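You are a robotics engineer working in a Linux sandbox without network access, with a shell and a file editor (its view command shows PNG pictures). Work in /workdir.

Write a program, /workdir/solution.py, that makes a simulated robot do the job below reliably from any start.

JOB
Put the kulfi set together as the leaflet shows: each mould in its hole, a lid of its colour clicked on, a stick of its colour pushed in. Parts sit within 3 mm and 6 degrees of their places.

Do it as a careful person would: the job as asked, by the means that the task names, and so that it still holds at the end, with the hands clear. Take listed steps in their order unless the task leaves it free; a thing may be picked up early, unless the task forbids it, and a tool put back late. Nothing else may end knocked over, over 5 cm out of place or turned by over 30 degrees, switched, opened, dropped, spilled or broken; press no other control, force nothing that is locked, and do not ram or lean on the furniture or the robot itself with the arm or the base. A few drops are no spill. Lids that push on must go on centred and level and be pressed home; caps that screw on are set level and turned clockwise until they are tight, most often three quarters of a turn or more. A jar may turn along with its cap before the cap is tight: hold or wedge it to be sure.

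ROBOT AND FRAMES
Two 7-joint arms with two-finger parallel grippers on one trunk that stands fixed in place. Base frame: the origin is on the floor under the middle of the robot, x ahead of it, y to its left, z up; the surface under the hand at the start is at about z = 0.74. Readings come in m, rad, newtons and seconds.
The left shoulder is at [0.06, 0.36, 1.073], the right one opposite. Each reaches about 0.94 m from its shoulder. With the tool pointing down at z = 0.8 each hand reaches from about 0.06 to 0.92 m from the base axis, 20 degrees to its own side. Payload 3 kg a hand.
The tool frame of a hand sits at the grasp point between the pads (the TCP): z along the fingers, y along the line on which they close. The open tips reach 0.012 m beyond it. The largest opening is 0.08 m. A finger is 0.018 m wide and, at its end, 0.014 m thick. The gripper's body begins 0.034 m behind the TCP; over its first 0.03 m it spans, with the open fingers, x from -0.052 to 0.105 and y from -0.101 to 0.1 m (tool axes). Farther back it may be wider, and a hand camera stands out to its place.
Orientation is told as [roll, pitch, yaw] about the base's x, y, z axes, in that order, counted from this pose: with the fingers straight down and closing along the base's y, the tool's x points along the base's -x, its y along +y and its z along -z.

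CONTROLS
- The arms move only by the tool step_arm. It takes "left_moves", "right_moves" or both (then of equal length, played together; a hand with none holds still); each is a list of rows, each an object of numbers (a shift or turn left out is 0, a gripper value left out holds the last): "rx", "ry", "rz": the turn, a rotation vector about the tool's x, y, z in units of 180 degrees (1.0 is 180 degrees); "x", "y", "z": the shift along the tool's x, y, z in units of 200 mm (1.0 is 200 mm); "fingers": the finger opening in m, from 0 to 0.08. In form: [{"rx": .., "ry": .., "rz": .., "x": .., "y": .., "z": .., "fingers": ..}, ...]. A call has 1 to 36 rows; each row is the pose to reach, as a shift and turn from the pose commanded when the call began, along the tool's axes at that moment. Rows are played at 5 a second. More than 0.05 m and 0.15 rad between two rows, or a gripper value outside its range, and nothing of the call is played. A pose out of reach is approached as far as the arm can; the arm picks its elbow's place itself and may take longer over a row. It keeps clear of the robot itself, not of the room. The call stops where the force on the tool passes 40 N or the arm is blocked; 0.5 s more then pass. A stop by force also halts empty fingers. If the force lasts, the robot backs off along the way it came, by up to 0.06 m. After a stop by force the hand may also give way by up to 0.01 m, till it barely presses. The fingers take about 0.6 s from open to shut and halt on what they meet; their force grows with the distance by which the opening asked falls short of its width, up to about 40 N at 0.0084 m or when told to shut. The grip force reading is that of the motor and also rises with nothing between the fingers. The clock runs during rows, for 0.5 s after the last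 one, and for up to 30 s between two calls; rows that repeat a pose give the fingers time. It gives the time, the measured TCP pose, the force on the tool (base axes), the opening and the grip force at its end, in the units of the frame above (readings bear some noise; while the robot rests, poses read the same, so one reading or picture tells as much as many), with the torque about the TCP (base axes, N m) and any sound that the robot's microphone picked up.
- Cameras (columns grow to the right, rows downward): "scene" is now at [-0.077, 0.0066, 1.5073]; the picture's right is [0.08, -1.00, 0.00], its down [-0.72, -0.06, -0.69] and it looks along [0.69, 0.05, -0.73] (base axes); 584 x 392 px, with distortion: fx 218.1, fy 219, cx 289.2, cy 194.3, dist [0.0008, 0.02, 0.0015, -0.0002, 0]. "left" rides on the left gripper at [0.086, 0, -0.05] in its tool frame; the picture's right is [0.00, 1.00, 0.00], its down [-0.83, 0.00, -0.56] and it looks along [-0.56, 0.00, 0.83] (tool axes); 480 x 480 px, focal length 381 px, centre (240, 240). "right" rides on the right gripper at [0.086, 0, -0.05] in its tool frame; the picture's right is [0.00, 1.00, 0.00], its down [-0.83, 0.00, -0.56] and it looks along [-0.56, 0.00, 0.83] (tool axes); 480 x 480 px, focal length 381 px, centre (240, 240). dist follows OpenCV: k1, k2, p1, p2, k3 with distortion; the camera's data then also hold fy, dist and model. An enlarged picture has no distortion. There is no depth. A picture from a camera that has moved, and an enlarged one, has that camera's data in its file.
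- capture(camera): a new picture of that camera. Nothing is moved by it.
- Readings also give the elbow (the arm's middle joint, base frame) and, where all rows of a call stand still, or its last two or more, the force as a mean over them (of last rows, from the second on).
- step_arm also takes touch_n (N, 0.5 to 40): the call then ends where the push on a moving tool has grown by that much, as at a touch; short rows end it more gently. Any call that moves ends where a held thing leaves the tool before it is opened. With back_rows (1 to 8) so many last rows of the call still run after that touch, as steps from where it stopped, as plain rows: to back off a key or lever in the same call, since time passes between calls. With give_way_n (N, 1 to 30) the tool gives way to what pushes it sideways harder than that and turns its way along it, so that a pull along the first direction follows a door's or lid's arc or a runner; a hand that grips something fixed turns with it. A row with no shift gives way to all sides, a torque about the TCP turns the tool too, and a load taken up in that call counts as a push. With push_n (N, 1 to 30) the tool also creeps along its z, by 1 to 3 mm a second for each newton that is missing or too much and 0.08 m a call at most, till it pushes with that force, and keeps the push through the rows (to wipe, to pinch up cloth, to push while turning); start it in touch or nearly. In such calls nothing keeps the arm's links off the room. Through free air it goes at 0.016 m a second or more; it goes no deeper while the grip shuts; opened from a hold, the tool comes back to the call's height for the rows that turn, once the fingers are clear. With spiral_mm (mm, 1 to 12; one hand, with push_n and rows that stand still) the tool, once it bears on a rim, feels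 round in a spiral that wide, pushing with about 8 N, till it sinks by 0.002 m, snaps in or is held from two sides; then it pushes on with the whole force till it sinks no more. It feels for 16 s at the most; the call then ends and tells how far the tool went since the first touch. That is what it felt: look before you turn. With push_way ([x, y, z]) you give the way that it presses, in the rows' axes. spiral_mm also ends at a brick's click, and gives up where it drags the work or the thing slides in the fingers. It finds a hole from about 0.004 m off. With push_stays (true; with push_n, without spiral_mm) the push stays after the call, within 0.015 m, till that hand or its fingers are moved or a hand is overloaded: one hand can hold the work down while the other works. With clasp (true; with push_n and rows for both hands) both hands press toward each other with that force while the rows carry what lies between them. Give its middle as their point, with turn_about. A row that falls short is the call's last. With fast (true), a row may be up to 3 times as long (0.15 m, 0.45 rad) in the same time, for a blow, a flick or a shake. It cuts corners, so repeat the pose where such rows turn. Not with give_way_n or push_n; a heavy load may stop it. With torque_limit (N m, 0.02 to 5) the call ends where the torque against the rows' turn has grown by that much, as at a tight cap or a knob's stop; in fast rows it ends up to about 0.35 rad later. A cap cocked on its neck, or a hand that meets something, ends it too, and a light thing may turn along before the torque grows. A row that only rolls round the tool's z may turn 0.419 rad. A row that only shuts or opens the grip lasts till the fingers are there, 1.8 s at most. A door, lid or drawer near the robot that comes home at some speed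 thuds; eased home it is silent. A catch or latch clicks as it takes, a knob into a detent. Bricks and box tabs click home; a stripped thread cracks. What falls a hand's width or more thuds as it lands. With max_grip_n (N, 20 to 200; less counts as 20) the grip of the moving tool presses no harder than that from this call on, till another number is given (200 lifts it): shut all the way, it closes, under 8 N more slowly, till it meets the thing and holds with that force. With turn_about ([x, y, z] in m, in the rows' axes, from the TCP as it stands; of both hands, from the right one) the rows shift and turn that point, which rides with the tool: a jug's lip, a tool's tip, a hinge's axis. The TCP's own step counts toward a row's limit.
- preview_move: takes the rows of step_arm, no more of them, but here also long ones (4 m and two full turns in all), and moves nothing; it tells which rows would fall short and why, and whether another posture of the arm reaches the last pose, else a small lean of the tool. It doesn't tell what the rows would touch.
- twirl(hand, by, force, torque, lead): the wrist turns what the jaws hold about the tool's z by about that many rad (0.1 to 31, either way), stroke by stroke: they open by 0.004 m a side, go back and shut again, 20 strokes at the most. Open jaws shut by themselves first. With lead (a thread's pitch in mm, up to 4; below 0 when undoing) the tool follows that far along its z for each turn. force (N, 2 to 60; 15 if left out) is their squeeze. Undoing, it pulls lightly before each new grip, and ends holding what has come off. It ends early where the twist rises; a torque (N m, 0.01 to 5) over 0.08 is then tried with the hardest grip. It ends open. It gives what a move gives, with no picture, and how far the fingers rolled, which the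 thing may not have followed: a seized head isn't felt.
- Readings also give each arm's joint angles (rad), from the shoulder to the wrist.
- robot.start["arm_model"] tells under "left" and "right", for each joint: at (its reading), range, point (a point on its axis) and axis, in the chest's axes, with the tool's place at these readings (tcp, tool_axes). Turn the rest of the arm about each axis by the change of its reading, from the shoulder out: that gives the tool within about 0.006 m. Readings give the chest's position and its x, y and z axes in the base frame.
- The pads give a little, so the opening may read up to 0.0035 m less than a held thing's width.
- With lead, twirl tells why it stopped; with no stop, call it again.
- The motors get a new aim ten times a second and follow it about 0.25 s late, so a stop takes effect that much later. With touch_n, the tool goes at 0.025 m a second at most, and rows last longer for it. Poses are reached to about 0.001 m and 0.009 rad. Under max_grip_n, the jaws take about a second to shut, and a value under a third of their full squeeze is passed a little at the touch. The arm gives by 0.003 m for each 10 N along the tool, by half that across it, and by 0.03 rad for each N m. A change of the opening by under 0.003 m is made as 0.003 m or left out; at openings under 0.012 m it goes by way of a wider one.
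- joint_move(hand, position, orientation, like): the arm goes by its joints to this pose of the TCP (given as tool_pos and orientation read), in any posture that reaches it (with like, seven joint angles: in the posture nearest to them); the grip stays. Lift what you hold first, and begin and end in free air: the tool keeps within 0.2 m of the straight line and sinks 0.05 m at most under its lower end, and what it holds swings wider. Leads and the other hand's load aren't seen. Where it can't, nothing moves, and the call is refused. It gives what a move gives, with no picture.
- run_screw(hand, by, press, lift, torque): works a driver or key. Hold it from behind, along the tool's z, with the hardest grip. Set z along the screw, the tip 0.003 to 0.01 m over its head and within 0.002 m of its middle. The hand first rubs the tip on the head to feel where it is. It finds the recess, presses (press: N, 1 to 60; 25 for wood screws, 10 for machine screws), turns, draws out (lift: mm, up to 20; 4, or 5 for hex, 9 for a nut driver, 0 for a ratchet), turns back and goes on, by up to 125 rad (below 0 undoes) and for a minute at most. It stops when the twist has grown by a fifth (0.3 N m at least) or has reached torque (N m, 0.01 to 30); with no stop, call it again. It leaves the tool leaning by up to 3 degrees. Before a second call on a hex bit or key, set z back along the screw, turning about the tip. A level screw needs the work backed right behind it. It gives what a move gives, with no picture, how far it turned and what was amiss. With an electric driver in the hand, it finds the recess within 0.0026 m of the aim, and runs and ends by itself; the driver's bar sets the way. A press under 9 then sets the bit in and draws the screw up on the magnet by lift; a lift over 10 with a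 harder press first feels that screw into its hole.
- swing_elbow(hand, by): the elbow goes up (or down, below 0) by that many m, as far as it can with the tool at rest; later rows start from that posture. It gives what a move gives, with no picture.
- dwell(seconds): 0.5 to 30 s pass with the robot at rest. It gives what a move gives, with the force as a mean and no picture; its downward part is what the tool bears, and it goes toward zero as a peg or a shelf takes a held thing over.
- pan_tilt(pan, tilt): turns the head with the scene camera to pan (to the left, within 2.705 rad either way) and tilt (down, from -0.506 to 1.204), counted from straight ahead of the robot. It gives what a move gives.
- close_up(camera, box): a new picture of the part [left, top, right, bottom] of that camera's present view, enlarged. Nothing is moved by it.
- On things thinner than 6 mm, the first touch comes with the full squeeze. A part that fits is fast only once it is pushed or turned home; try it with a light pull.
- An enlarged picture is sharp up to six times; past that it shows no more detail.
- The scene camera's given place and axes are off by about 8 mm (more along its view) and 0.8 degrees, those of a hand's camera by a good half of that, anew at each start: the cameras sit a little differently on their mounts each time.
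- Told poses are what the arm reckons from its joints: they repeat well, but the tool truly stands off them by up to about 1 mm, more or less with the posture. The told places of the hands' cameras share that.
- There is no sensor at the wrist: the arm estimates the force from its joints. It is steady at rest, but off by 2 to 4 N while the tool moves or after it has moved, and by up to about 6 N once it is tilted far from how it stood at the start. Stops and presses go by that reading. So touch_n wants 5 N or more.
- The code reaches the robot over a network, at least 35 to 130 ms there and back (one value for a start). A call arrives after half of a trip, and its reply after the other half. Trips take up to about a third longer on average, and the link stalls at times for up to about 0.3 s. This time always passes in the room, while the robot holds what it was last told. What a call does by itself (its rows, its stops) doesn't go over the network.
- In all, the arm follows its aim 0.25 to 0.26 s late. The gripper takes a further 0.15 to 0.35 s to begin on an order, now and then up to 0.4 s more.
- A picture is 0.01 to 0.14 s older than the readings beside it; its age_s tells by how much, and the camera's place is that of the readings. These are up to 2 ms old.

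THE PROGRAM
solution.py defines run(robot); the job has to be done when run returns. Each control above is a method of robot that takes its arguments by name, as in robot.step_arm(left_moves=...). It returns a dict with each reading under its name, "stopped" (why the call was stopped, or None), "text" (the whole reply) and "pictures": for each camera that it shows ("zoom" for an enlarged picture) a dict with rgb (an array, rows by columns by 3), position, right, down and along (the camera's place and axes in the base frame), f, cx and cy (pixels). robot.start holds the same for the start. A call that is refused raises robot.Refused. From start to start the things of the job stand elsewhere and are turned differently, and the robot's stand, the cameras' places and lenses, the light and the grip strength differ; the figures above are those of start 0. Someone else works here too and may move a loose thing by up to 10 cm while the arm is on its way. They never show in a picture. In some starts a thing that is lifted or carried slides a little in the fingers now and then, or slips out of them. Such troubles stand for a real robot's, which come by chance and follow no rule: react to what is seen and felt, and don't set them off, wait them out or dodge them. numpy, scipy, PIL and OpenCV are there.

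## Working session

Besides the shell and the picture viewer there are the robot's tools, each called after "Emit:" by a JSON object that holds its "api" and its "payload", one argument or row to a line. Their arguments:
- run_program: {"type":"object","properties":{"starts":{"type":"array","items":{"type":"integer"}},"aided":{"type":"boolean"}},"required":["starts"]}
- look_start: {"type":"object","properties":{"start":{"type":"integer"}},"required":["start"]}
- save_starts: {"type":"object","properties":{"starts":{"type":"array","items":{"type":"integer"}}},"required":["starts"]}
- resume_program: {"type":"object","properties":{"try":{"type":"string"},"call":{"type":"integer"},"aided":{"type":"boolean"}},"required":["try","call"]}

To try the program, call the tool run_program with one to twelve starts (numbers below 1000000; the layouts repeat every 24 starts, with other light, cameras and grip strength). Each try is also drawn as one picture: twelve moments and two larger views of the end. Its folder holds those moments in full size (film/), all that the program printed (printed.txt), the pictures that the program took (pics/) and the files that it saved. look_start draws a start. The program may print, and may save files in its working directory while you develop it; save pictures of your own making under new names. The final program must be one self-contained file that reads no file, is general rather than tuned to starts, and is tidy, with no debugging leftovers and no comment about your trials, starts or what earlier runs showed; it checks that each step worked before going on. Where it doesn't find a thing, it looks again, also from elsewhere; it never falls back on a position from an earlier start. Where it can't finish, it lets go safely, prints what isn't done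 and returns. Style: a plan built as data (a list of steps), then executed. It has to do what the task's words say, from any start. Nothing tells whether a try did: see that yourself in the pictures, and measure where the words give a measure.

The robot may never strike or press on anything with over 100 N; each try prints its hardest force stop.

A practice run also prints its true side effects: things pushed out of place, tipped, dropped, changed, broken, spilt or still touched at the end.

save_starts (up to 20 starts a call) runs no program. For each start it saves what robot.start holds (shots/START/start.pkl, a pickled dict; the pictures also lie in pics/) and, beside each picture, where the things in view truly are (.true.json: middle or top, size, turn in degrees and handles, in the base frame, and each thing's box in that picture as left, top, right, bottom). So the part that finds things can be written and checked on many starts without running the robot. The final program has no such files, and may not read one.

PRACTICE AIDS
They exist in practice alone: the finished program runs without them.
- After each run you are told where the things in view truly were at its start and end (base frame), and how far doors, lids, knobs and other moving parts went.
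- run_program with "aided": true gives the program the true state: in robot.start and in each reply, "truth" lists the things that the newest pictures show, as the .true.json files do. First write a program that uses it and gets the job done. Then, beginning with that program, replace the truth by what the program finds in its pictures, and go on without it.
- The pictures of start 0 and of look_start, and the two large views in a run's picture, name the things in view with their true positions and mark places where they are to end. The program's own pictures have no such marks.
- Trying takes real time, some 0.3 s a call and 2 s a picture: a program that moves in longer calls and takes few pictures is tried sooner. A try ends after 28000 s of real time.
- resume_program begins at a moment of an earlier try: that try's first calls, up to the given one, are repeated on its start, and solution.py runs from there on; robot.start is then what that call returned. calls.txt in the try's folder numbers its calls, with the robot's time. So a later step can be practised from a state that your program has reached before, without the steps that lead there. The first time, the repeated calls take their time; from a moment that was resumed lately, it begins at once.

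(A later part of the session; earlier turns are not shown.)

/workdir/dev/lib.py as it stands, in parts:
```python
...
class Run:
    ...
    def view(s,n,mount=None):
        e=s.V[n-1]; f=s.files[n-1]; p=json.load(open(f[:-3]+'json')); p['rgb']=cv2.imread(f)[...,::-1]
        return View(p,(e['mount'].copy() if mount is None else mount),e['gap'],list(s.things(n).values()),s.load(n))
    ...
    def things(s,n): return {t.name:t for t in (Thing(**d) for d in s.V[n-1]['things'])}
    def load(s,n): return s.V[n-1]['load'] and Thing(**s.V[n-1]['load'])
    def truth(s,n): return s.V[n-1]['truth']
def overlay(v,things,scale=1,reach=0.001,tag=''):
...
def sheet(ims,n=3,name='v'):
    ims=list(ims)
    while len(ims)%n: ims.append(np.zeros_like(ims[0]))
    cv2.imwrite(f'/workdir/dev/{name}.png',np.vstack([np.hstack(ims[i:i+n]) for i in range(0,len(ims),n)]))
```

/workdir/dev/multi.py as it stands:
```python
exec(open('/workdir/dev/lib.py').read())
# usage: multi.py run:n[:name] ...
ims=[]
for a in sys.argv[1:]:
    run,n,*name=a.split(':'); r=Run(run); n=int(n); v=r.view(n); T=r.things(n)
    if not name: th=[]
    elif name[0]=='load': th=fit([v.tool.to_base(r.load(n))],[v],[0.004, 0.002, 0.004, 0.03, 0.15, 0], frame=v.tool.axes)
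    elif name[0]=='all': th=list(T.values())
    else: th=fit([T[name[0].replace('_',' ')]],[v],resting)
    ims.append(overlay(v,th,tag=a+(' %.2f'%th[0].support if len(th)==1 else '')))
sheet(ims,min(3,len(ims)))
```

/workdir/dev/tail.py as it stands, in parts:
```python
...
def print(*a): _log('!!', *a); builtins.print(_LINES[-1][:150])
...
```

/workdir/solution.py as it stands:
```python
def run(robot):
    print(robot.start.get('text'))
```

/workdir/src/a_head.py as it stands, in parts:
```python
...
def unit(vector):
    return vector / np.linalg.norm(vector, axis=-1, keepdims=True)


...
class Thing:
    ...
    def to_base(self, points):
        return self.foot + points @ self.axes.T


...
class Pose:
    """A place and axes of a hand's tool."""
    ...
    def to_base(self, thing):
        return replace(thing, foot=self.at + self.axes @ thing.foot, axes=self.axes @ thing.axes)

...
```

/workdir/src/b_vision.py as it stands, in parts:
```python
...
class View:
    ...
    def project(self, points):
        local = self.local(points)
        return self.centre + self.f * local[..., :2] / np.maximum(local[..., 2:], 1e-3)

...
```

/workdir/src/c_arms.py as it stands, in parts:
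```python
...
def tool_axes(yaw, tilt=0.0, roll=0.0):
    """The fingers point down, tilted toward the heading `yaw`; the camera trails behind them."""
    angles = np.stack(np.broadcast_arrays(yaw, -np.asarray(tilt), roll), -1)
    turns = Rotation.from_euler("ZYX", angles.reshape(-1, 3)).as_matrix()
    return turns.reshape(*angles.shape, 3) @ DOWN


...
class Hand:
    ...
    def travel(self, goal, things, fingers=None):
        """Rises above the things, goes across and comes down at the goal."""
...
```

```bash
cd /workdir && awk '$2>195 && $2<208' runs/011_start5/calls.txt; awk '$2>496 && $2<503' runs/011_start5/calls.txt;  awk '$2>1205 && $2<1214' runs/011_start5/calls.txt; echo; awk '$2>870 && $2<886' runs/011_start2/calls.txt; grep -B6 'fell short' runs/011_start2/log.txt | tail -32 | cut -c1-170
```

```text
112 197.3 s step_arm
113 197.3 s capture
114 199.9 s step_arm
115 200.0 s capture
116 202.8 s step_arm
117 202.9 s capture
118 204.9 s step_arm
119 205.7 s step_arm
120 206.4 s step_arm
297 496.6 s step_arm
298 496.6 s capture
299 499.2 s step_arm
300 499.9 s step_arm
301 500.7 s step_arm
781 1205.2 s step_arm
782 1205.2 s capture
783 1207.5 s step_arm
784 1208.3 s step_arm
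785 1209.0 s step_arm
786 1209.1 s capture
787 1210.3 s step_arm
788 1211.0 s step_arm
789 1211.8 s step_arm

603 871.0 s step_arm
604 871.8 s step_arm
605 872.5 s step_arm
606 872.6 s capture
607 875.3 s step_arm
608 876.0 s step_arm
609 876.8 s step_arm
610 878.2 s step_arm
611 880.4 s step_arm
612 880.5 s capture
613 882.3 s step_arm
614 883.1 s step_arm
615 883.9 s step_arm
[414s p98]    sight red lid sup 0.93 shift [-0.2 -0.1  0.4] err[ 0.6 -0.8  0.9]
[417s p99]    load sup 0.91 moved 1.2 foot [ 2.7  0.3 14.1] axis [-10.6   0.3] err[-0.  -1.6  0.4]
[417s p99]  INSERT cost 0.48 [733.5  49.8 820. ] yaw 50 tilt 11
[420s p100]    load sup 0.92 moved 0.1 foot [ 2.6  0.3 14.1] axis [-10.7   0.3] err[ 0.  -1.   1.2]
[420s p100]    seat off [0.3 0.1 1.1] 
[423s p101]    load sup 0.65 moved 8.5 foot [-2.   1.  21.2] axis [8.  0.4] err[ 1.4  1.8 -5.3]
[428s p101] !! fit the red lid: the right hand fell short of its goal
--
[863s p215]    load sup 0.91 moved 2.6 foot [ 4.7  0.1 76.2] axis [-3.8  0.3] err[ 0.5  1.2 -0.7]
[863s p215]    seat off [ 0.7 -0.  -0.2] 
[866s p216]    load sup 0.82 moved 10.1 foot [-4.9  0.7 72.9] axis [ 7.9 -0.4] err[0.9 0.9 2.1]
[869s p217]    load sup 0.87 moved 5.5 foot [-0.   0.3 75.4] axis [1.4 0.1] err[ 1.5  1.2 -0.2]
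[869s p217]    seat off [ 1.   0.1 -0.4] 
[872s p218]    load sup 0.79 moved 10.3 foot [-8.7  0.9 70.1] axis [13.4 -0.7] err[0.8 0.3 4.3]
[877s p218] !! fit the green stick: the right hand fell short of its goal
[884s p219] !! fit the green stick: the right hand fell short of its goal
[916s p229] FIND ALL
[916s p229]    found; weak [] missing [] home 12
[916s p229] !! fit the green stick: found no way to bring the green stick to its seat
[950s p239] FIND ALL
[950s p239]    found; weak [] missing [] home 12
[950s p239] !! fit the green stick: found no way to bring the green stick to its seat
[960s p240] !! fit the green stick: the right hand fell short of its goal
```

```bash
cd /workdir && grep -B14 -A8 'slipped' runs/011_start1/log.txt | cut -c1-200; echo; grep -B50 -m1 'blue mould does not' runs/011_start5/log.txt | cut -c1-170
```

```text
[436s p102]  INSERT cost 0.40 [664.8  13.2 820. ] yaw 110 tilt 0
[439s p103]    load sup 0.92 moved 0.2 foot [ 0.1 -0.2 12.8] axis [-0.4 -0.2] 
[439s p103]    seat off [ 1.  -2.9  1.8] 
[443s p104]    load sup 0.60 moved 0.0 foot [ 0.1 -0.2 12.8] axis [-0.2 -0.1] 
[446s p104]    stop touch 7.0 heard None z 0.8340 F [0.9, -1.2, -1.9] gap 0.0488
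[449s p104]    stop touch 26 heard snap z 0.8319 F [-0.8, 1.4, 0.3] gap 0.0488
[451s p105]    seated sup 0.78 [-0.7 -0.3 -1.7] lean 0.1
[451s p105] PICK blue lid right cost 0.00 w 50 at [ 652.  -362.6  740. ] lean 0 yaw 40 tilt -0
[455s p106]    sight blue lid sup 0.93 shift [-0.1  1.1 -0.8] 
[460s p107]    sight blue lid sup 0.94 shift [-0.   0.1  0.6] 
[462s p108]    sight blue lid sup 0.94 shift [ 0.2 -0.1  0.2] 
[465s p109]    load sup 0.92 moved 0.9 foot [-0.6 -0.1 13.5] axis [ 0.  -0.2] 
[465s p109]  INSERT cost 0.39 [682.9  80.8 820. ] yaw 110 tilt -0
[467s p109]    stop stopped in row 7 (right hand): the held thing left the tool; the commanded pose is now the measured one None heard thud z 0.8873 F [0.1, 1.2, -1.4] gap 0.0392
[467s p109] !! fit the blue lid: the blue lid slipped out of the fingers
[501s p119] FIND ALL
[501s p119]    found; weak [('green stick', 0.67)] missing [] home 11
[501s p119] PICK blue lid right cost 0.00 w 50 at [ 668.2 -233.8  740. ] lean 0 yaw 70 tilt -0
[511s p120]    sight blue lid sup 0.92 shift [-0.   0.3 -0.9] 
[516s p121]    sight blue lid sup 0.94 shift [-0.   0.5  0.7] 
[518s p122]    sight blue lid sup 0.94 shift [-0.   0.  -0.1] 
[521s p123]    load sup 0.92 moved 0.7 foot [ 0.1 -0.1 13.2] axis [-0.1 -0.1] 
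[521s p123]  INSERT cost 0.39 [682.8  78.9 820. ] yaw 110 tilt 0

[573s p149]    stop touch 10 heard None z 0.8206 F [3.8, -1.5, 0.0] gap 0.0396
[575s p150]    seated sup 0.94 [-0.5  0.4  0.1] lean 0.6
[575s p150] PICK purple mould left cost 0.00 w 42 at [787.  218.4 740. ] lean 0 yaw -60 tilt -0
[578s p151]    sight purple mould sup 0.90 shift [-2.1 -1.  -0. ] err[-0.1  1.4 -0. ]
[581s p152]    sight purple mould sup 0.92 shift [0.2 0.1 0. ] err[ 0.   1.6 -0. ]
[583s p153]    sight purple mould sup 0.94 shift [-0.4  0.2  0.3] err[-0.4  1.8  0.3]
[587s p154]    load sup 0.91 moved 4.2 foot [-1.5  0.5 75. ] axis [-1.7 -0.1] err[ 1.6 -1.4 -3.5]
[587s p154]  INSERT cost 0.00 [599.4  42.8 748. ] yaw -80 tilt 2
[590s p155]    load sup 0.84 moved 1.4 foot [-0.9  0.4 73.7] axis [-0.9 -0.1] err[ 0.6 -0.1 -2.5]
[590s p155]    seat off [ 0.  -0.  -0.7] 
[593s p156]    load sup 0.82 moved 2.2 foot [-2.1  0.  75.5] axis [-1.9  0.2] err[ 1.3 -2.8 -4. ]
[596s p156]    stop touch 7.0 heard None z 0.8198 F [0.6, 0.9, 0.5] gap 0.039
[598s p156]    stop touch 10 heard None z 0.8200 F [1.1, 1.2, 0.6] gap 0.039
[600s p157]    seated sup 0.94 [-0.8  0.4 -0.9] lean 0.6
[600s p157] PICK pink mould left cost 0.00 w 42 at [593.  378.7 740. ] lean 0 yaw -40 tilt -0
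[603s p158]    sight pink mould sup 0.95 shift [-0.6  0.5  0.8] err[-0.5  1.3  0.8]
[606s p159]    sight pink mould sup 0.95 shift [-0.2 -0.2 -0.2] err[-0.8  1.1  0.6]
[608s p160]    sight pink mould sup 0.94 shift [-0.3  0.1 -0.3] err[-1.1  1.2  0.3]
[612s p161]    load sup 0.91 moved 2.5 foot [-1.8  0.3 74.4] axis [-1.  -0.1] err[ 0.9  0.  -2.5]
[612s p161]  INSERT cost 0.00 [668.8  43.2 748. ] yaw -50 tilt 1
[615s p162]    load sup 0.91 moved 0.5 foot [-2.   0.2 74.8] axis [-1.2 -0.1] err[ 1.2 -1.  -2.7]
[615s p162]    seat off [ 0.   0.  -0.4] 
[618s p163]    load sup 0.91 moved 0.2 foot [-2.   0.3 75. ] axis [-1.4 -0.1] err[ 1.6 -0.3 -2.5]
[621s p163]    stop touch 7.0 heard None z 0.8208 F [-0.3, 1.0, 1.6] gap 0.039
[623s p163]    stop touch 10 heard None z 0.8206 F [0.3, 0.5, 2.2] gap 0.039
[625s p164]    seated sup 0.94 [-0.   0.3  0.1] lean 0.5
[625s p164] PICK blue mould left cost 0.00 w 42 at [733.  314.6 740. ] lean 0 yaw -50 tilt -0
[629s p165]    sight blue mould sup 0.95 shift [ 0.3 -0.5  0. ] err[0.2 1.1 0. ]
[632s p166]    sight blue mould sup 0.95 shift [-0.1  0.4 -0.2] err[ 0.1  1.5 -0.2]
[634s p167]    sight blue mould sup 0.94 shift [ 0.   0.1 -0. ] err[ 0.1  1.6 -0.2]
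[638s p168]    load sup 0.91 moved 2.9 foot [-2.   0.7 75. ] axis [-1.5 -0.3] err[ 1.4 -0.5 -3.3]
[638s p168]  INSERT cost 0.00 [738.5  42.5 748. ] yaw -50 tilt 1
[640s p169]    load sup 0.90 moved 6.5 foot [-8.1  2.7 74.3] axis [ 2.4 -1.5] err[ 5.  -3.3 -2. ]
[640s p169]    seat off [0.  0.  0.1] 
[645s p170]    load sup 0.87 moved 5.7 foot [-2.8  1.2 75.7] axis [-1.6 -0.8] err[ 2.2 -1.  -3.7]
[647s p171]    load sup 0.89 moved 5.4 foot [-7.8  2.5 74.3] axis [ 2.2 -1.4] err[ 4.2 -2.5 -2.4]
[647s p171]    seat off [ 0.   0.  -0.3] 
[652s p172]    load sup 0.85 moved 4.8 foot [-3.3  1.4 75.5] axis [-1.1 -0.9] err[ 2.8 -1.6 -3.8]
[654s p173]    load sup 0.89 moved 4.7 foot [-7.1  2.3 72.9] axis [ 3.  -1.3] err[ 3.9 -1.2 -1. ]
[654s p173]    seat off [ 0.   0.  -0.4] 
[658s p174]    load sup 0.89 moved 3.8 foot [-3.7  1.5 74.5] axis [ 0.  -1.1] err[ 1.9 -0.8 -2.3]
[660s p175]    load sup 0.91 moved 4.0 foot [-7.4  2.4 75.6] axis [ 0.9 -1.3] err[ 5.3 -3.2 -3.7]
[660s p175]    seat off [ 0.   0.  -0.4] 
[664s p176]    load sup 0.81 moved 5.8 foot [-1.9  0.7 74.9] axis [-1.3 -0.6] err[ 1.4 -1.1 -2.8]
[666s p177]    load sup 0.89 moved 3.6 foot [-4.2  1.4 77.6] axis [-2.6 -0.6] err[ 4.6 -2.6 -5.6]
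[666s p177]    seat off [ 0.   0.  -0.3] 
[671s p178]    load sup 0.80 moved 3.7 foot [-1.7  0.6 74.9] axis [-1.5 -0.4] err[ 1.8 -0.8 -2.9]
[672s p179]    load sup 0.89 moved 5.6 foot [-6.7  2.1 72.9] axis [ 2.8 -1.2] err[ 3.5 -1.1 -0.8]
[672s p179]    seat off [ 0.   0.  -0.2] 
[678s p180]    load sup 0.85 moved 4.3 foot [-3.1  1.3 75.1] axis [-0.8 -1. ] err[ 2.5 -1.6 -3.2]
[678s p180] !! fit the blue mould: the blue mould does not go in
```

```bash
cd /workdir && python dev/multi.py 011_start5:168:load 011_start5:169:load 011_start5:170:load 011_start5:169 011_start3:73:load 011_start3:93:load
```

```text
(no output)
```

View /workdir/dev/v.png

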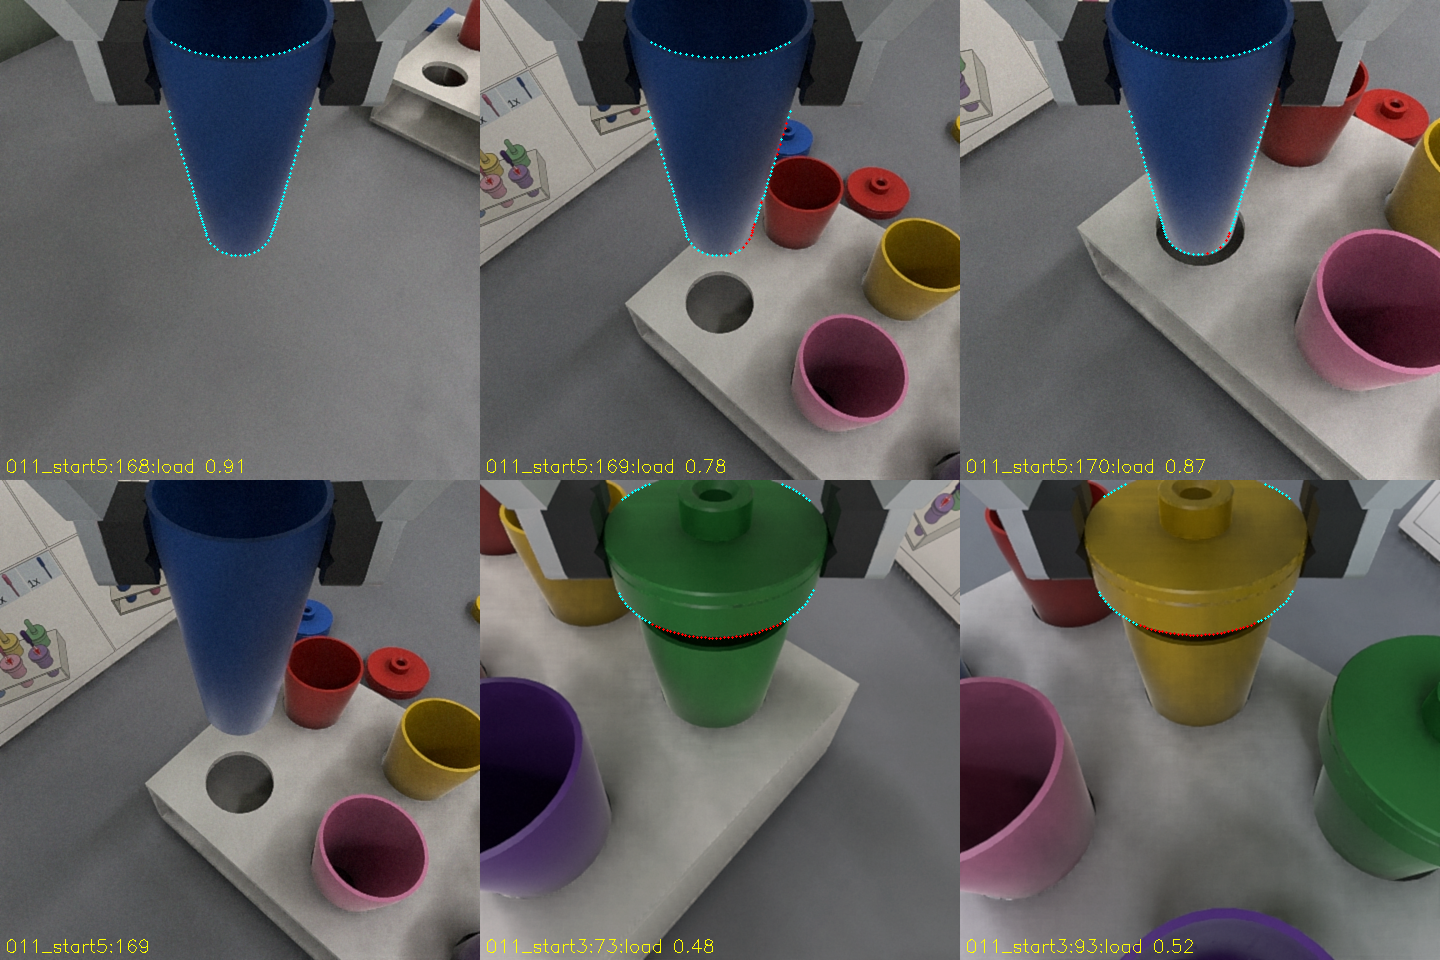

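Emit:
{"api": "resume_program", "payload": {
  "try": "011_start5",
  "call": 118,
  "aided": true
}}

```text
start 5: the program ran to its end; ended at 205 s after 0 calls; force stops 0; side effects: none; picture: runs/013_start5/film.png
truly, at the start (base frame, m): kulfi stand middle [0.698, 0.034, 0.765], turned -160.0 degrees; red mould middle [0.663, 0.209, 0.78], turned -96.0 degrees; red stick middle [0.506, -0.028, 0.791], turned -93.0 degrees; yellow mould middle [0.52, 0.183, 0.78], turned 174.0 degrees; yellow stick middle [0.514, 0.107, 0.791], turned -93.0 degrees; green mould middle [0.489, 0.271, 0.78], turned 167.0 degrees; green stick middle [0.504, -0.073, 0.791], turned -93.0 degrees; blue mould middle [0.733, 0.313, 0.78], turned 76.0 degrees; blue stick middle [0.509, 0.017, 0.791], turned -93.0 degrees; pink mould middle [0.593, 0.378, 0.78], turned 99.0 degrees; pink stick middle [0.502, -0.118, 0.791], turned -93.0 degrees; purple mould middle [0.785, 0.216, 0.78], turned -19.0 degrees; purple stick middle [0.511, 0.062, 0.791], turned -93.0 degrees; red lid middle [0.718, -0.135, 0.749], turned -105.0 degrees; yellow lid middle [0.677, -0.272, 0.749], turned 120.0 degrees; green lid middle [0.61, -0.138, 0.749], turned 88.0 degrees
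truly, at the end (base frame, m): kulfi stand middle [0.698, 0.034, 0.765], turned -160.0 degrees; red mould middle [0.663, 0.209, 0.78], turned -96.0 degrees; red stick middle [0.506, -0.028, 0.791], turned -93.0 degrees; yellow mould middle [0.52, 0.183, 0.78], turned 174.0 degrees; yellow stick middle [0.514, 0.107, 0.791], turned -93.0 degrees; green mould middle [0.489, 0.271, 0.78], turned 167.0 degrees; green stick middle [0.504, -0.073, 0.791], turned -93.0 degrees; blue mould middle [0.733, 0.313, 0.78], turned 76.0 degrees; blue stick middle [0.509, 0.017, 0.791], turned -93.0 degrees; pink mould middle [0.593, 0.378, 0.78], turned 99.0 degrees; pink stick middle [0.502, -0.118, 0.791], turned -93.0 degrees; purple mould middle [0.785, 0.216, 0.78], turned -19.0 degrees; purple stick middle [0.511, 0.062, 0.791], turned -93.0 degrees; red lid middle [0.718, -0.135, 0.749], turned -105.0 degrees; yellow lid middle [0.677, -0.272, 0.749], turned 120.0 degrees; green lid middle [0.61, -0.138, 0.749], turned 88.0 degrees
clock: 204.9
left_tool_pos: [0.4977, -0.0036, 0.8946]
left_orientation: [-0.002, 0.101, 1.058]
left_contact_force: [1.4, -0.3, -0.8]
left_ft_torque: [0.06, 0.13, -0.11]
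left_finger_gap: 0.08
left_finger_force: 0.0
left_joint angles: [2.852, -0.543, -2.162, 2.14, -0.524, 0.735, 2.073]
left_elbow: [0.2741, 0.352, 1.3201]
left hand out of reach, approached as far as the arm can: row 7 (row 7: joint 1, 7 at its end (1 is at the shoulder); short by 0.009 m and 0.07 rad)
right_tool_pos: [0.3613, -0.551, 1.1203]
right_orientation: [-0.002, -0.002, 0.003]
right_contact_force: [0.9, 0.1, -0.7]
right_ft_torque: [0.23, 0.15, -0.08]
right_finger_gap: 0.08
right_finger_force: 0.2
right_joint angles: [-2.459, 1.166, 2.269, 2.47, -0.785, 1.63, 0.182]
right_elbow: [-0.109, -0.579, 1.246]
left joints allow a turn about the tool's z of: [6.109, 0.0]
chest position: [-0.0003, 0.0001, 1.0729]
chest axes: [[1.0, 0.0, 0.0001], [0.0, 1.0, 0.0001], [-0.0001, -0.0001, 1.0]]
head pan, tilt: [0.003, 0.803]
```

Emit:
{"api": "resume_program", "payload": {
  "try": "011_start5",
  "call": 299,
  "aided": true
}}

```text
start 5: the program ran to its end; ended at 499 s after 0 calls; force stops 0; side effects: kulfi mould red is still touched; picture: runs/014_start5/film.png
truly, at the start (base frame, m): kulfi stand middle [0.698, 0.034, 0.765], turned -160.0 degrees; red mould middle [0.663, 0.209, 0.78], turned -96.0 degrees; red stick middle [0.506, -0.028, 0.791], turned -93.0 degrees; yellow mould middle [0.52, 0.183, 0.78], turned 174.0 degrees; yellow stick middle [0.514, 0.107, 0.791], turned -93.0 degrees; green mould middle [0.489, 0.271, 0.78], turned 167.0 degrees; green stick middle [0.504, -0.073, 0.791], turned -93.0 degrees; blue mould middle [0.733, 0.313, 0.78], turned 76.0 degrees; blue stick middle [0.509, 0.017, 0.791], turned -93.0 degrees; pink mould middle [0.593, 0.378, 0.78], turned 99.0 degrees; pink stick middle [0.502, -0.118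, 0.791], turned -93.0 degrees; purple mould middle [0.785, 0.216, 0.78], turned -19.0 degrees; purple stick middle [0.511, 0.062, 0.791], turned -93.0 degrees; red lid middle [0.718, -0.135, 0.749], turned -105.0 degrees; yellow lid middle [0.677, -0.272, 0.749], turned 120.0 degrees; green lid middle [0.61, -0.138, 0.749], turned 88.0 degrees
truly, at the end (base frame, m): kulfi stand middle [0.669, 0.006, 0.765], turned 179.0 degrees; red mould middle [0.722, -0.005, 0.9], turned -78.0 degrees; red stick middle [0.506, -0.028, 0.791], turned -93.0 degrees; yellow mould middle [0.668, -0.028, 0.788], turned 134.0 degrees; yellow stick middle [0.514, 0.107, 0.791], turned -93.0 degrees; green mould middle [0.597, -0.028, 0.788], turned 145.0 degrees; green stick middle [0.504, -0.073, 0.791], turned -93.0 degrees; blue mould middle [0.733, 0.313, 0.78], turned 76.0 degrees; blue stick middle [0.509, 0.017, 0.791], turned -93.0 degrees; pink mould middle [0.593, 0.378, 0.78], turned 99.0 degrees; pink stick middle [0.502, -0.118, 0.791], turned -93.0 degrees; purple mould middle [0.785, 0.216, 0.78], turned -19.0 degrees; purple stick middle [0.511, 0.062, 0.791], turned -93.0 degrees; red lid middle [0.718, -0.135, 0.749], turned -105.0 degrees; yellow lid middle [0.677, -0.272, 0.749], turned 120.0 degrees; green lid middle [0.61, -0.138, 0.749], turned 88.0 degrees
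clock: 499.2
left_tool_pos: [0.7199, -0.0037, 0.9331]
left_orientation: [0.004, -0.111, -0.722]
left_contact_force: [1.3, -1.2, 0.2]
left_ft_torque: [0.1, 0.15, -0.02]
left_finger_gap: 0.0396
left_finger_force: 24.4
left_joint angles: [2.859, -1.445, -1.585, 1.299, -1.482, 1.485, 0.293]
left_elbow: [0.3841, 0.368, 1.1111]
left hand out of reach, approached as far as the arm can: row 8 (row 8: joint 1 at its end (1 is at the shoulder); short by 0.016 m and 0.017 rad)
right_tool_pos: [0.3623, -0.5515, 1.1194]
right_orientation: [0.0, 0.0, 0.007]
right_contact_force: [0.8, -0.7, -1.0]
right_ft_torque: [0.26, -0.1, -0.05]
right_finger_gap: 0.0496
right_finger_force: 0.0
right_joint angles: [-1.248, -0.757, 0.56, 2.524, 0.387, 1.314, -0.932]
right_elbow: [0.0489, -0.188, 1.3511]
left joints allow a turn about the tool's z of: [3.84, -1.745]
chest position: [-0.0001, 0.0002, 1.0729]
chest axes: [[1.0, -0.0001, 0.0001], [0.0001, 1.0, 0.0], [-0.0001, 0.0, 1.0]]
head pan, tilt: [0.003, 0.803]
```

```bash
cd /workdir && ls; python - <<'E'
import pickle,glob,numpy as np
np.set_printoptions(precision=2,suppress=True,linewidth=170)
for s in range(24):
    d=pickle.load(open(f'shots/{s}/start.pkl','rb'))
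    if s==0: print(d.keys()); print(d['arm_model']['left'])
    print(s,np.array(d['left_joint angles']),np.array(d['right_joint angles']))
E
```

```text
__pycache__
dev
pics
runs
shots
solution.py
src
start0
dict_keys(['stopped', 'text', 'clock', 'left_tool_pos', 'left_orientation', 'left_contact_force', 'left_ft_torque', 'left_finger_gap', 'left_finger_force', 'left_joint angles', 'left_elbow', 'right_tool_pos', 'right_orientation', 'right_contact_force', 'right_ft_torque', 'right_finger_gap', 'right_finger_force', 'right_joint angles', 'right_elbow', 'chest position', 'chest axes', 'head pan, tilt', 'pictures', 'arm_model'])
{'at': [-0.00995, -0.22829, 0.07749, 2.4953, 0.02286, 0.87424, 0.05079], 'range': [[-2.86234, 2.86234], [-1.72788, 1.72788], [-2.86234, 2.86234], [0.10472, 3.03687], [-2.86234, 2.86234], [-0.57596, 3.12414], [-3.64774, 2.07694]], 'point': [[0.06, 0.36, 0.0], [0.06, 0.36, 0.0], [-0.0115, 0.3593, 0.3078], [0.0687, 0.3537, 0.3264], [0.4155, 0.3341, 0.1432], [0.4155, 0.3341, 0.1432], [0.5034, 0.3296, 0.0362]], 'axis': [[0.0, 0.0, -1.0], [-0.0099, 1.0, 0.0], [0.2263, 0.0022, -0.9741], [0.0655, 0.9977, 0.0175], [-0.7659, 0.039, 0.6418], [0.0509, 0.9987, 0.0], [0.0002, 0.0, 1.0]], 'slides': [False, False, False, False, False, False, False], 'tcp': [0.5034, 0.3296, -0.0638], 'tool_axes': [[-1.0, 0.0001, 0.0002], [0.0001, 1.0, 0.0], [-0.0002, 0.0, -1.0]]}
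0 [-0.01 -0.23  0.08  2.5   0.02  0.87  0.05] [ 0.52 -0.07  0.09  2.22  0.01  0.99  0.61]
1 [ 0.1   0.07  0.07  2.13 -0.01  0.94  0.17] [ 0.12 -0.02  0.08  2.08  0.    1.08  0.2 ]
2 [-0.   -0.01  0.    2.15  0.    1.   -0.  ] [ 0.31  0.22  0.09  1.88 -0.02  1.05  0.41]
3 [ 0.08 -0.05  0.05  2.12  0.    1.07  0.13] [ 0.17  0.2   0.08  1.77 -0.02  1.17  0.25]
4 [ 0.1   0.06  0.04  2.21 -0.    0.88  0.14] [ 0.19  0.17  0.08  1.84 -0.02  1.14  0.27]
5 [ 0.14 -0.03  0.04  2.1   0.    1.07  0.18] [ 0.12 -0.12  0.1   2.21  0.01  1.04  0.21]
6 [ 0.12 -0.37  0.12  2.61  0.06  0.9   0.2 ] [ 0.29 -0.04  0.08  2.11  0.    1.07  0.37]
7 [ 0.09 -0.26  0.1   2.54  0.03  0.87  0.17] [ 0.22 -0.11  0.09  2.35  0.01  0.89  0.3 ]
8 [ 0.01 -0.3  -0.01  2.4  -0.    1.04  0.  ] [ 0.35 -0.18  0.09  2.25  0.02  1.07  0.43]
9 [ 0.06 -0.38  0.06  2.55  0.03  0.97  0.1 ] [ 0.38  0.1   0.08  2.13 -0.01  0.92  0.46]
10 [ 0.06 -0.27  0.1   2.46  0.03  0.95  0.14] [ 0.55 -0.27  0.16  2.35  0.05  1.06  0.68]
11 [ 0.1  -0.04  0.13  2.2   0.01  0.98  0.23] [ 0.13  0.09  0.08  1.96 -0.01  1.1   0.22]
12 [ 0.02 -0.21  0.02  2.37  0.01  0.98  0.03] [ 0.19  0.19  0.08  1.8  -0.02  1.16  0.27]
13 [ 0.07 -0.34  0.07  2.58  0.03  0.89  0.12] [ 0.33 -0.13  0.1   2.44  0.02  0.83  0.41]
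14 [0.09 0.09 0.   2.02 0.   1.03 0.09] [ 0.37 -0.1   0.09  2.33  0.01  0.91  0.45]
15 [ 0.02 -0.22  0.08  2.5   0.02  0.85  0.08] [ 0.24  0.19  0.07  1.99 -0.02  0.96  0.32]
16 [ 0.02 -0.23  0.08  2.5   0.03  0.87  0.09] [ 0.37  0.07  0.08  1.95 -0.01  1.12  0.45]
17 [ 0.16 -0.1   0.09  2.23  0.01  1.01  0.25] [ 0.07 -0.08  0.08  2.35  0.01  0.87  0.14]
18 [ 0.1  -0.02  0.04  2.29  0.    0.87  0.14] [ 0.28  0.07  0.09  1.99 -0.01  1.08  0.37]
19 [ 0.07 -0.35  0.1   2.48  0.04  1.02  0.14] [ 0.35  0.1   0.1   2.14 -0.01  0.9   0.46]
20 [ 0.1  -0.46  0.13  2.6   0.07  1.    0.18] [ 0.21  0.18  0.1   1.99 -0.02  0.97  0.32]
21 [ 0.01 -0.06  0.02  2.34  0.    0.85  0.03] [ 0.56 -0.27  0.15  2.32  0.04  1.09  0.69]
22 [ 0.36  0.13  0.09  1.84 -0.01  1.18  0.46] [ 0.03 -0.    0.02  2.2   0.    0.95  0.05]
23 [ 0.22  0.01  0.09  1.98 -0.01  1.15  0.3 ] [ 0.1  -0.02  0.09  2.06  0.    1.1   0.19]
```

```bash
cd /workdir && cat src/[a-c]_*.py > solution.py && cat >> solution.py <<'E'
def run(robot):
    np.set_printoptions(precision=2,suppress=True)
    L,R=Hand(robot,'left'),Hand(robot,'right')
    def js(o,s): print(s,round(o['clock'],1),np.array(o[s+'_joint angles']),np.array(o[s+'_tool_pos']),o[s+'_orientation'],o['stopped'])
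    o=robot.dwell(seconds=0.5); js(o,'left'); js(o,'right')
    try:
        o=robot.joint_move(hand='right',position=[0.36,-0.55,1.12],orientation=[0,0,0],like=[-0.55,-0.6,0,2.54,0,1.2,-0.55]); js(o,'right'); print(o['text'])
    except robot.Refused as e: print('refused',e)
    L.travel(Pose(np.array([0.36,0.55,1.12]),DOWN),[])
    o=robot.dwell(seconds=0.5); js(o,'left')
    try:
        o=robot.joint_move(hand='left',position=[0.36,0.55,1.12],orientation=[0,0,0],like=[-0.55,-0.6,0,2.54,0,1.2,-0.55]); js(o,'left')
    except robot.Refused as e: print('refused',e)
    for yaw in (0,40,-120,0):
        L.travel(Pose(np.array([0.55,0.0,0.95]),tool_axes(np.radians(yaw))),[]); o=robot.dwell(seconds=0.5); js(o,'left')
        L.travel(Pose(np.array([0.36,0.55,1.12]),DOWN),[]); o=robot.dwell(seconds=0.5); js(o,'left')
E
```

```text
(no output)
```

Emit:
{"api": "resume_program", "payload": {
  "try": "011_start5",
  "call": 118,
  "aided": true
}}

```text
start 5: the program ran to its end; ended at 264 s after 21 calls; force stops 0; side effects: none; picture: runs/015_start5/film.png
truly, at the start (base frame, m): kulfi stand middle [0.698, 0.034, 0.765], turned -160.0 degrees; red mould middle [0.663, 0.209, 0.78], turned -96.0 degrees; red stick middle [0.506, -0.028, 0.791], turned -93.0 degrees; yellow mould middle [0.52, 0.183, 0.78], turned 174.0 degrees; yellow stick middle [0.514, 0.107, 0.791], turned -93.0 degrees; green mould middle [0.489, 0.271, 0.78], turned 167.0 degrees; green stick middle [0.504, -0.073, 0.791], turned -93.0 degrees; blue mould middle [0.733, 0.313, 0.78], turned 76.0 degrees; blue stick middle [0.509, 0.017, 0.791], turned -93.0 degrees; pink mould middle [0.593, 0.378, 0.78], turned 99.0 degrees; pink stick middle [0.502, -0.118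, 0.791], turned -93.0 degrees; purple mould middle [0.785, 0.216, 0.78], turned -19.0 degrees; purple stick middle [0.511, 0.062, 0.791], turned -93.0 degrees; red lid middle [0.718, -0.135, 0.749], turned -105.0 degrees; yellow lid middle [0.677, -0.272, 0.749], turned 120.0 degrees; green lid middle [0.61, -0.138, 0.749], turned 88.0 degrees
truly, at the end (base frame, m): kulfi stand middle [0.698, 0.034, 0.765], turned -160.0 degrees; red mould middle [0.663, 0.209, 0.78], turned -96.0 degrees; red stick middle [0.506, -0.028, 0.791], turned -93.0 degrees; yellow mould middle [0.52, 0.183, 0.78], turned 174.0 degrees; yellow stick middle [0.514, 0.107, 0.791], turned -93.0 degrees; green mould middle [0.489, 0.271, 0.78], turned 167.0 degrees; green stick middle [0.504, -0.073, 0.791], turned -93.0 degrees; blue mould middle [0.733, 0.313, 0.78], turned 76.0 degrees; blue stick middle [0.509, 0.017, 0.791], turned -93.0 degrees; pink mould middle [0.593, 0.378, 0.78], turned 99.0 degrees; pink stick middle [0.502, -0.118, 0.791], turned -93.0 degrees; purple mould middle [0.785, 0.216, 0.78], turned -19.0 degrees; purple stick middle [0.511, 0.062, 0.791], turned -93.0 degrees; red lid middle [0.718, -0.135, 0.749], turned -105.0 degrees; yellow lid middle [0.677, -0.272, 0.749], turned 120.0 degrees; green lid middle [0.61, -0.138, 0.749], turned 88.0 degrees
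left 206.0 [ 2.85 -0.54 -2.16  2.14 -0.53  0.73  2.07] [ 0.5  -0.    0.89] [-0.002, 0.101, 1.056] None
right 206.0 [-2.46  1.17  2.27  2.47 -0.79  1.63  0.18] [ 0.36 -0.55  1.12] [-0.002, -0.002, 0.003] None
right 210.7 [-0.58 -0.64  0.01  2.55  0.01  1.23 -0.57] [ 0.36 -0.55  1.12] [0.002, -0.003, -0.002] None
clock: 210.7
left_tool_pos: [0.4978, -0.0037, 0.8944]
left_orientation: [-0.002, 0.101, 1.056]
left_contact_force: [1.2, 0.6, -1.8]
left_ft_torque: [0.01, 0.21, -0.01]
left_finger_gap: 0.08
left_finger_force: 0.1
left_joint angles: [2.852, -0.543, -2.162, 2.14, -0.525, 0.735, 2.072]
left_elbow: [0.2741, 0.352, 1.3201]
right_tool_pos: [0.3595, -0.5501, 1.1201]
right_orientation: [0.002, -0.003, -0.002]
right_contact_force: [0.7, -0.7, 0.3]
right_ft_torque: [0.34, 0.04, -0.17]
right_finger_gap: 0.08
right_finger_force: 0.0
right_joint angles: [-0.576, -0.642, 0.009, 2.548, 0.009, 1.234, -0.571]
right_elbow: [-0.043, -0.2922, 1.3751]
chest position: [-0.0001, 0.0001, 1.0729]
chest axes: [[1.0, -0.0001, 0.0], [0.0001, 1.0, 0.0001], [0.0, -0.0001, 1.0]]
head pan, tilt: [0.003, 0.803]
left 216.3 [ 0.8  -1.29 -0.89  2.45 -0.86  1.75  0.27] [0.36 0.55 1.12] [0.0, 0.004, 0.0] None
left 219.3 [-0.57 -0.64  0.01  2.55  0.01  1.24 -0.57] [0.36 0.55 1.12] [0.0, 0.0, -0.004] None
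left 224.9 [-0.07  0.42  0.75  1.97 -0.36  0.89  0.87] [0.55 0.   0.95] [-0.003, -0.005, 0.0] None
left 230.5 [-0.58 -0.64  0.02  2.55  0.01  1.24 -0.57] [0.36 0.55 1.12] [-0.002, -0.004, 0.0] None
left 236.1 [-0.16  0.47  0.86  1.96 -0.46  0.92  1.63] [0.55 0.   0.95] [0.005, -0.003, 0.695] None
left 241.7 [-0.63 -0.64  0.05  2.55  0.03  1.24 -0.59] [0.36 0.55 1.12] [-0.004, 0.004, 0.003] None
left 247.5 [ 0.12  0.37  0.55  1.96 -0.26  0.88 -1.28] [0.55 0.   0.95] [-0.002, 0.006, -2.091] None
left 253.3 [-0.64 -0.64  0.06  2.55  0.04  1.22 -0.61] [0.36 0.55 1.12] [-0.003, -0.007, -0.007] None
left 258.9 [-0.13  0.45  0.82  1.95 -0.41  0.92  0.9 ] [0.55 0.   0.95] [0.0, 0.005, 0.0] None
left 264.5 [-0.68 -0.65  0.09  2.55  0.07  1.24 -0.62] [0.36 0.55 1.12] [-0.002, -0.005, 0.0] None
```

```bash
cd /workdir && cat > dev/t12.py <<'E'
exec(open('/workdir/dev/lib.py').read())
np.set_printoptions(precision=1)
for name in sys.argv[1:]:
    r=Run(name); print(name)
    for n,e in enumerate(r.V,1):
        L=r.load(n)
        if not L or L.kind!='lid': continue
        T=r.truth(n); a=T.get(L.name); b=T.get(L.colour+' mould')
        if a is None or b is None: continue
        d=(np.array(a['centre'])-b['centre'])*1e3
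        if np.hypot(*d[:2])<15 and d[2]<75:
            v=r.view(n); ax=v.tool.axes; hd=-ax[:,0]*[1,1,0]; hd=unit(hd); left=np.cross(UP,hd)
            print(n,L.name,e['side'],'true lid-mould',d,'ahead %.1f left %.1f'%(d@hd,d@left), a['centre'])
E
python dev/t12.py 011_start0 011_start1 011_start2 011_start3 011_start5
```

```text
011_start0
79 green lid right true lid-mould [ 0. -2. 59.] ahead -1.9 left -0.7 [0.736, 0.027, 0.847]
86 yellow lid left true lid-mould [ 0.  1. 58.] ahead -1.0 left -0.0 [0.695, 0.087, 0.846]
93 red lid right true lid-mould [-1. -2. 59.] ahead -2.0 left 1.0 [0.654, 0.141, 0.847]
011_start1
73 green lid right true lid-mould [-2. -1. 59.] ahead -2.2 left 0.5 [0.713, -0.074, 0.847]
76 green lid right true lid-mould [ 0. -1. 59.] ahead -0.6 left -0.8 [0.715, -0.074, 0.847]
83 yellow lid right true lid-mould [-1.  0. 60.] ahead 0.5 left 0.9 [0.731, -0.005, 0.848]
90 red lid right true lid-mould [-3. -1. 58.] ahead -2.7 left 1.7 [0.749, 0.062, 0.846]
011_start2
79 green lid right true lid-mould [ 1. -3. 59.] ahead -1.7 left -2.7 [0.702, -0.088, 0.847]
81 green lid right true lid-mould [ 0. -3. 58.] ahead -2.3 left -1.9 [0.702, -0.088, 0.846]
83 green lid right true lid-mould [ 0. -4. 57.] ahead -3.1 left -2.6 [0.702, -0.089, 0.845]
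85 green lid right true lid-mould [ 2. -1. 58.] ahead 0.5 left -2.2 [0.704, -0.087, 0.846]
87 green lid right true lid-mould [ 1. -2. 58.] ahead -0.9 left -2.0 [0.703, -0.087, 0.846]
94 yellow lid right true lid-mould [-1. -1. 58.] ahead -1.4 left 0.1 [0.717, -0.018, 0.846]
101 red lid right true lid-mould [ 1. -2. 58.] ahead -0.9 left -2.0 [0.735, 0.05, 0.846]
114 red lid right true lid-mould [ 0. -2. 58.] ahead -1.5 left -1.3 [0.734, 0.05, 0.846]
116 red lid right true lid-mould [ 1. -3. 58.] ahead -1.7 left -2.7 [0.735, 0.049, 0.846]
011_start3
73 green lid right true lid-mould [-1. -2. 59.] ahead -2.2 left 0.3 [0.744, -0.006, 0.847]
85 green lid right true lid-mould [-1. -2. 59.] ahead -2.2 left 0.2 [0.744, -0.006, 0.847]
93 yellow lid right true lid-mould [-1. -2. 58.] ahead -2.2 left 0.3 [0.712, 0.057, 0.846]
106 yellow lid right true lid-mould [ 1. -2. 58.] ahead -1.5 left -1.6 [0.714, 0.057, 0.846]
118 yellow lid right true lid-mould [ 0. -1. 58.] ahead -1.0 left -0.2 [0.713, 0.058, 0.846]
131 yellow lid right true lid-mould [ 0. -2. 58.] ahead -2.0 left -0.3 [0.713, 0.057, 0.846]
143 yellow lid right true lid-mould [ 0. -2. 59.] ahead -2.0 left -0.3 [0.713, 0.057, 0.847]
145 yellow lid right true lid-mould [ 0. -2. 59.] ahead -2.0 left -0.3 [0.713, 0.057, 0.847]
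157 yellow lid right true lid-mould [ 0. -1. 58.] ahead -0.9 left -0.3 [0.713, 0.058, 0.846]
011_start5
201 green lid right true lid-mould [-2.  0. 59.] ahead -1.0 left 1.7 [0.595, -0.027, 0.847]
208 yellow lid right true lid-mould [-2.  1. 58.] ahead -0.5 left 2.2 [0.665, -0.026, 0.846]
215 red lid right true lid-mould [-3.  2. 54.] ahead 3.6 left 0.4 [0.734, -0.026, 0.842]
218 red lid right true lid-mould [-1.  1. 59.] ahead 0.1 left 1.4 [0.736, -0.027, 0.847]
220 red lid right true lid-mould [-1.  0. 59.] ahead -0.6 left 0.8 [0.736, -0.028, 0.847]
222 red lid right true lid-mould [-2.  1. 59.] ahead -0.5 left 2.2 [0.735, -0.027, 0.847]
```

```bash
cd /workdir && cat > dev/t13.py <<'E'
exec(open('/workdir/dev/lib.py').read())
np.set_printoptions(precision=1)
rows=[]
for name in sys.argv[1:]:
    r=Run(name); print(name); seen=set()
    for n,e in enumerate(r.V,1):
        L=r.load(n)
        if not L or L.kind!='lid': continue
        T=r.truth(n); a=T.get(L.name); b=T.get(L.colour+' mould')
        if a is None or b is None: continue
        d=(np.array(a['centre'])-b['centre'])*1e3
        if np.hypot(*d[:2])<15 and d[2]<75 and L.name not in seen:
            seen.add(L.name)
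            v=r.view(n); u=r.view(n-1); ax=v.tool.axes; hd=-ax[:,0]*[1,1,0]; hd=unit(hd); F=np.array([hd,np.cross(UP,hd),UP])
            m=r.things(n)[L.colour+' mould']
            lid=v.tool.to_base(L)
            el=F@(lid.middle-a['centre'])*1e3
            m1=fit([m],[u],close_by)[0]; m2=fit([m],[u],resting)[0]; m3=fit([m],[v],close_by)[0]; m4=fit([m],[u,v],close_by)[0]
            es=[F@(k.middle-b['centre'])*1e3-el for k in (m1,m2,m3,m4)]
            print(n,L.name,'lid',el,'look free',es[0],'look fixed',es[1],'hover',es[2],'%.2f'%m3.support,'both',es[3])
            rows.append([el]+es)
rows=np.array(rows); print(rows.mean(0)); print(rows.std(0))
E
python dev/t13.py 011_start0 011_start1 011_start2 011_start3 011_start5
```

```text
011_start0
79 green lid lid [-1.6  0.5  0.7] look free [-1.4 -0.8  0.7] look fixed [-0.4 -0.9 -0.7] hover [-0.7 -0.6 -1.6] 0.88 both [-1.2 -0.7  0.5]
86 yellow lid lid [ 0.4 -1.  -0.3] look free [-0.6  0.3  1.1] look fixed [-0.1  0.3  0.3] hover [-1.2  0.  -0.7] 0.88 both [-0.6  0.3  0.6]
93 red lid lid [-1.9  0.3  0.3] look free [-1.6  0.6  1.2] look fixed [-0.6  0.6 -0.3] hover [-1.3  0.8 -0.9] 0.88 both [-0.6  0.7 -1.4]
011_start1
73 green lid lid [-1.5 -0.9  0.2] look free [-1.3  0.1  0.9] look fixed [-0.5 -0.1 -0.2] hover [-0.5 -0.  -1.8] 0.86 both [-0.8 -0.   0.1]
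83 yellow lid lid [-1.6  1.1  0. ] look free [-0.2 -0.4  2. ] look fixed [-0.2 -0.5 -0. ] hover [ 1.4 -1.5 -0. ] 0.00 both [-0.2 -0.4  2. ]
90 red lid lid [-1.5 -0.8  0.3] look free [-1.5  0.4  0. ] look fixed [-1.1  0.4 -0.3] hover [-1.8  0.3 -0.1] 0.86 both [-1.3  0.4 -0.2]
011_start2
79 green lid lid [-0.4 -0.3  0.3] look free [-1.  -1.   0.9] look fixed [ 0.  -1.1 -0.3] hover [-0.5 -0.9 -0.7] 0.89 both [-0.7 -1.   0.4]
94 yellow lid lid [-0.6 -0.8  1.1] look free [-1.3  0.4  1. ] look fixed [-0.1  0.5 -1.1] hover [-1.1  0.5 -1.2] 0.87 both [-0.9  0.4  0.3]
101 red lid lid [-0.7 -0.6  1.3] look free [-1.2 -0.6 -0.2] look fixed [-0.2 -0.6 -1.3] hover [-1.  -0.3 -1.4] 0.88 both [-1.3 -0.4  0. ]
011_start3
73 green lid lid [-0.9 -0.   0.3] look free [-1.6  0.2  1.1] look fixed [-0.7  0.2 -0.3] hover [-0.8  0.3 -1.5] 0.88 both [-0.4  0.3 -1.6]
93 yellow lid lid [-1.   0.   0.9] look free [-1.2 -0.1  0.6] look fixed [-0.3 -0.1 -0.9] hover [-1.2  0.2 -0.8] 0.88 both [-0.3  0.  -1.5]
011_start5
201 green lid lid [-0.6  1.   0.5] look free [-1.2  0.   1. ] look fixed [-0.1  0.  -0.5] hover [-0.6 -0.3 -1.4] 0.89 both [-0.8 -0.2  0.2]
208 yellow lid lid [-0.5  0.3  1. ] look free [-1.2  0.8  0.6] look fixed [-0.2  0.7 -1. ] hover [-1.8  0.7 -1.1] 0.87 both [-0.7  0.6 -0.4]
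215 red lid lid [-2.3 -0.7  5.8] look free [ 2.4  0.2 -3.9] look fixed [ 3.3  0.2 -5.8] hover [ 2.4  0.3 -6.6] 0.87 both [ 3.3  0.4 -7.7]
[[-1.  -0.2  0.9]
 [-0.9  0.   0.5]
 [-0.1 -0.  -0.9]
 [-0.6 -0.  -1.4]
 [-0.5  0.  -0.6]]
[[0.7 0.7 1.4]
 [1.  0.5 1.3]
 [1.  0.5 1.4]
 [1.1 0.6 1.5]
 [1.1 0.5 2.2]]
```

```bash
cd /workdir && cat > dev/t14.py <<'E'
exec(open('/workdir/dev/lib.py').read())
ims=[]
for name,n,c in (('011_start0',78,'green'),('011_start3',72,'green'),('011_start0',79,'green')):
    r=Run(name); v=r.view(n); m=fit([r.things(n)[c+' mould']],[v],close_by)[0]
    im=overlay(v,[m],scale=4); p=(480-v.project(m.at(0.07)))*4
    x,y=np.int32(p); x=np.clip(x,450,1920-450); y=np.clip(y,450,1920-450)
    ims.append(cv2.resize(im[y-450:y+450,x-450:x+450],(700,700),interpolation=cv2.INTER_AREA))
sheet(ims,3)
E
python dev/t14.py
```

```text
(no output)
```

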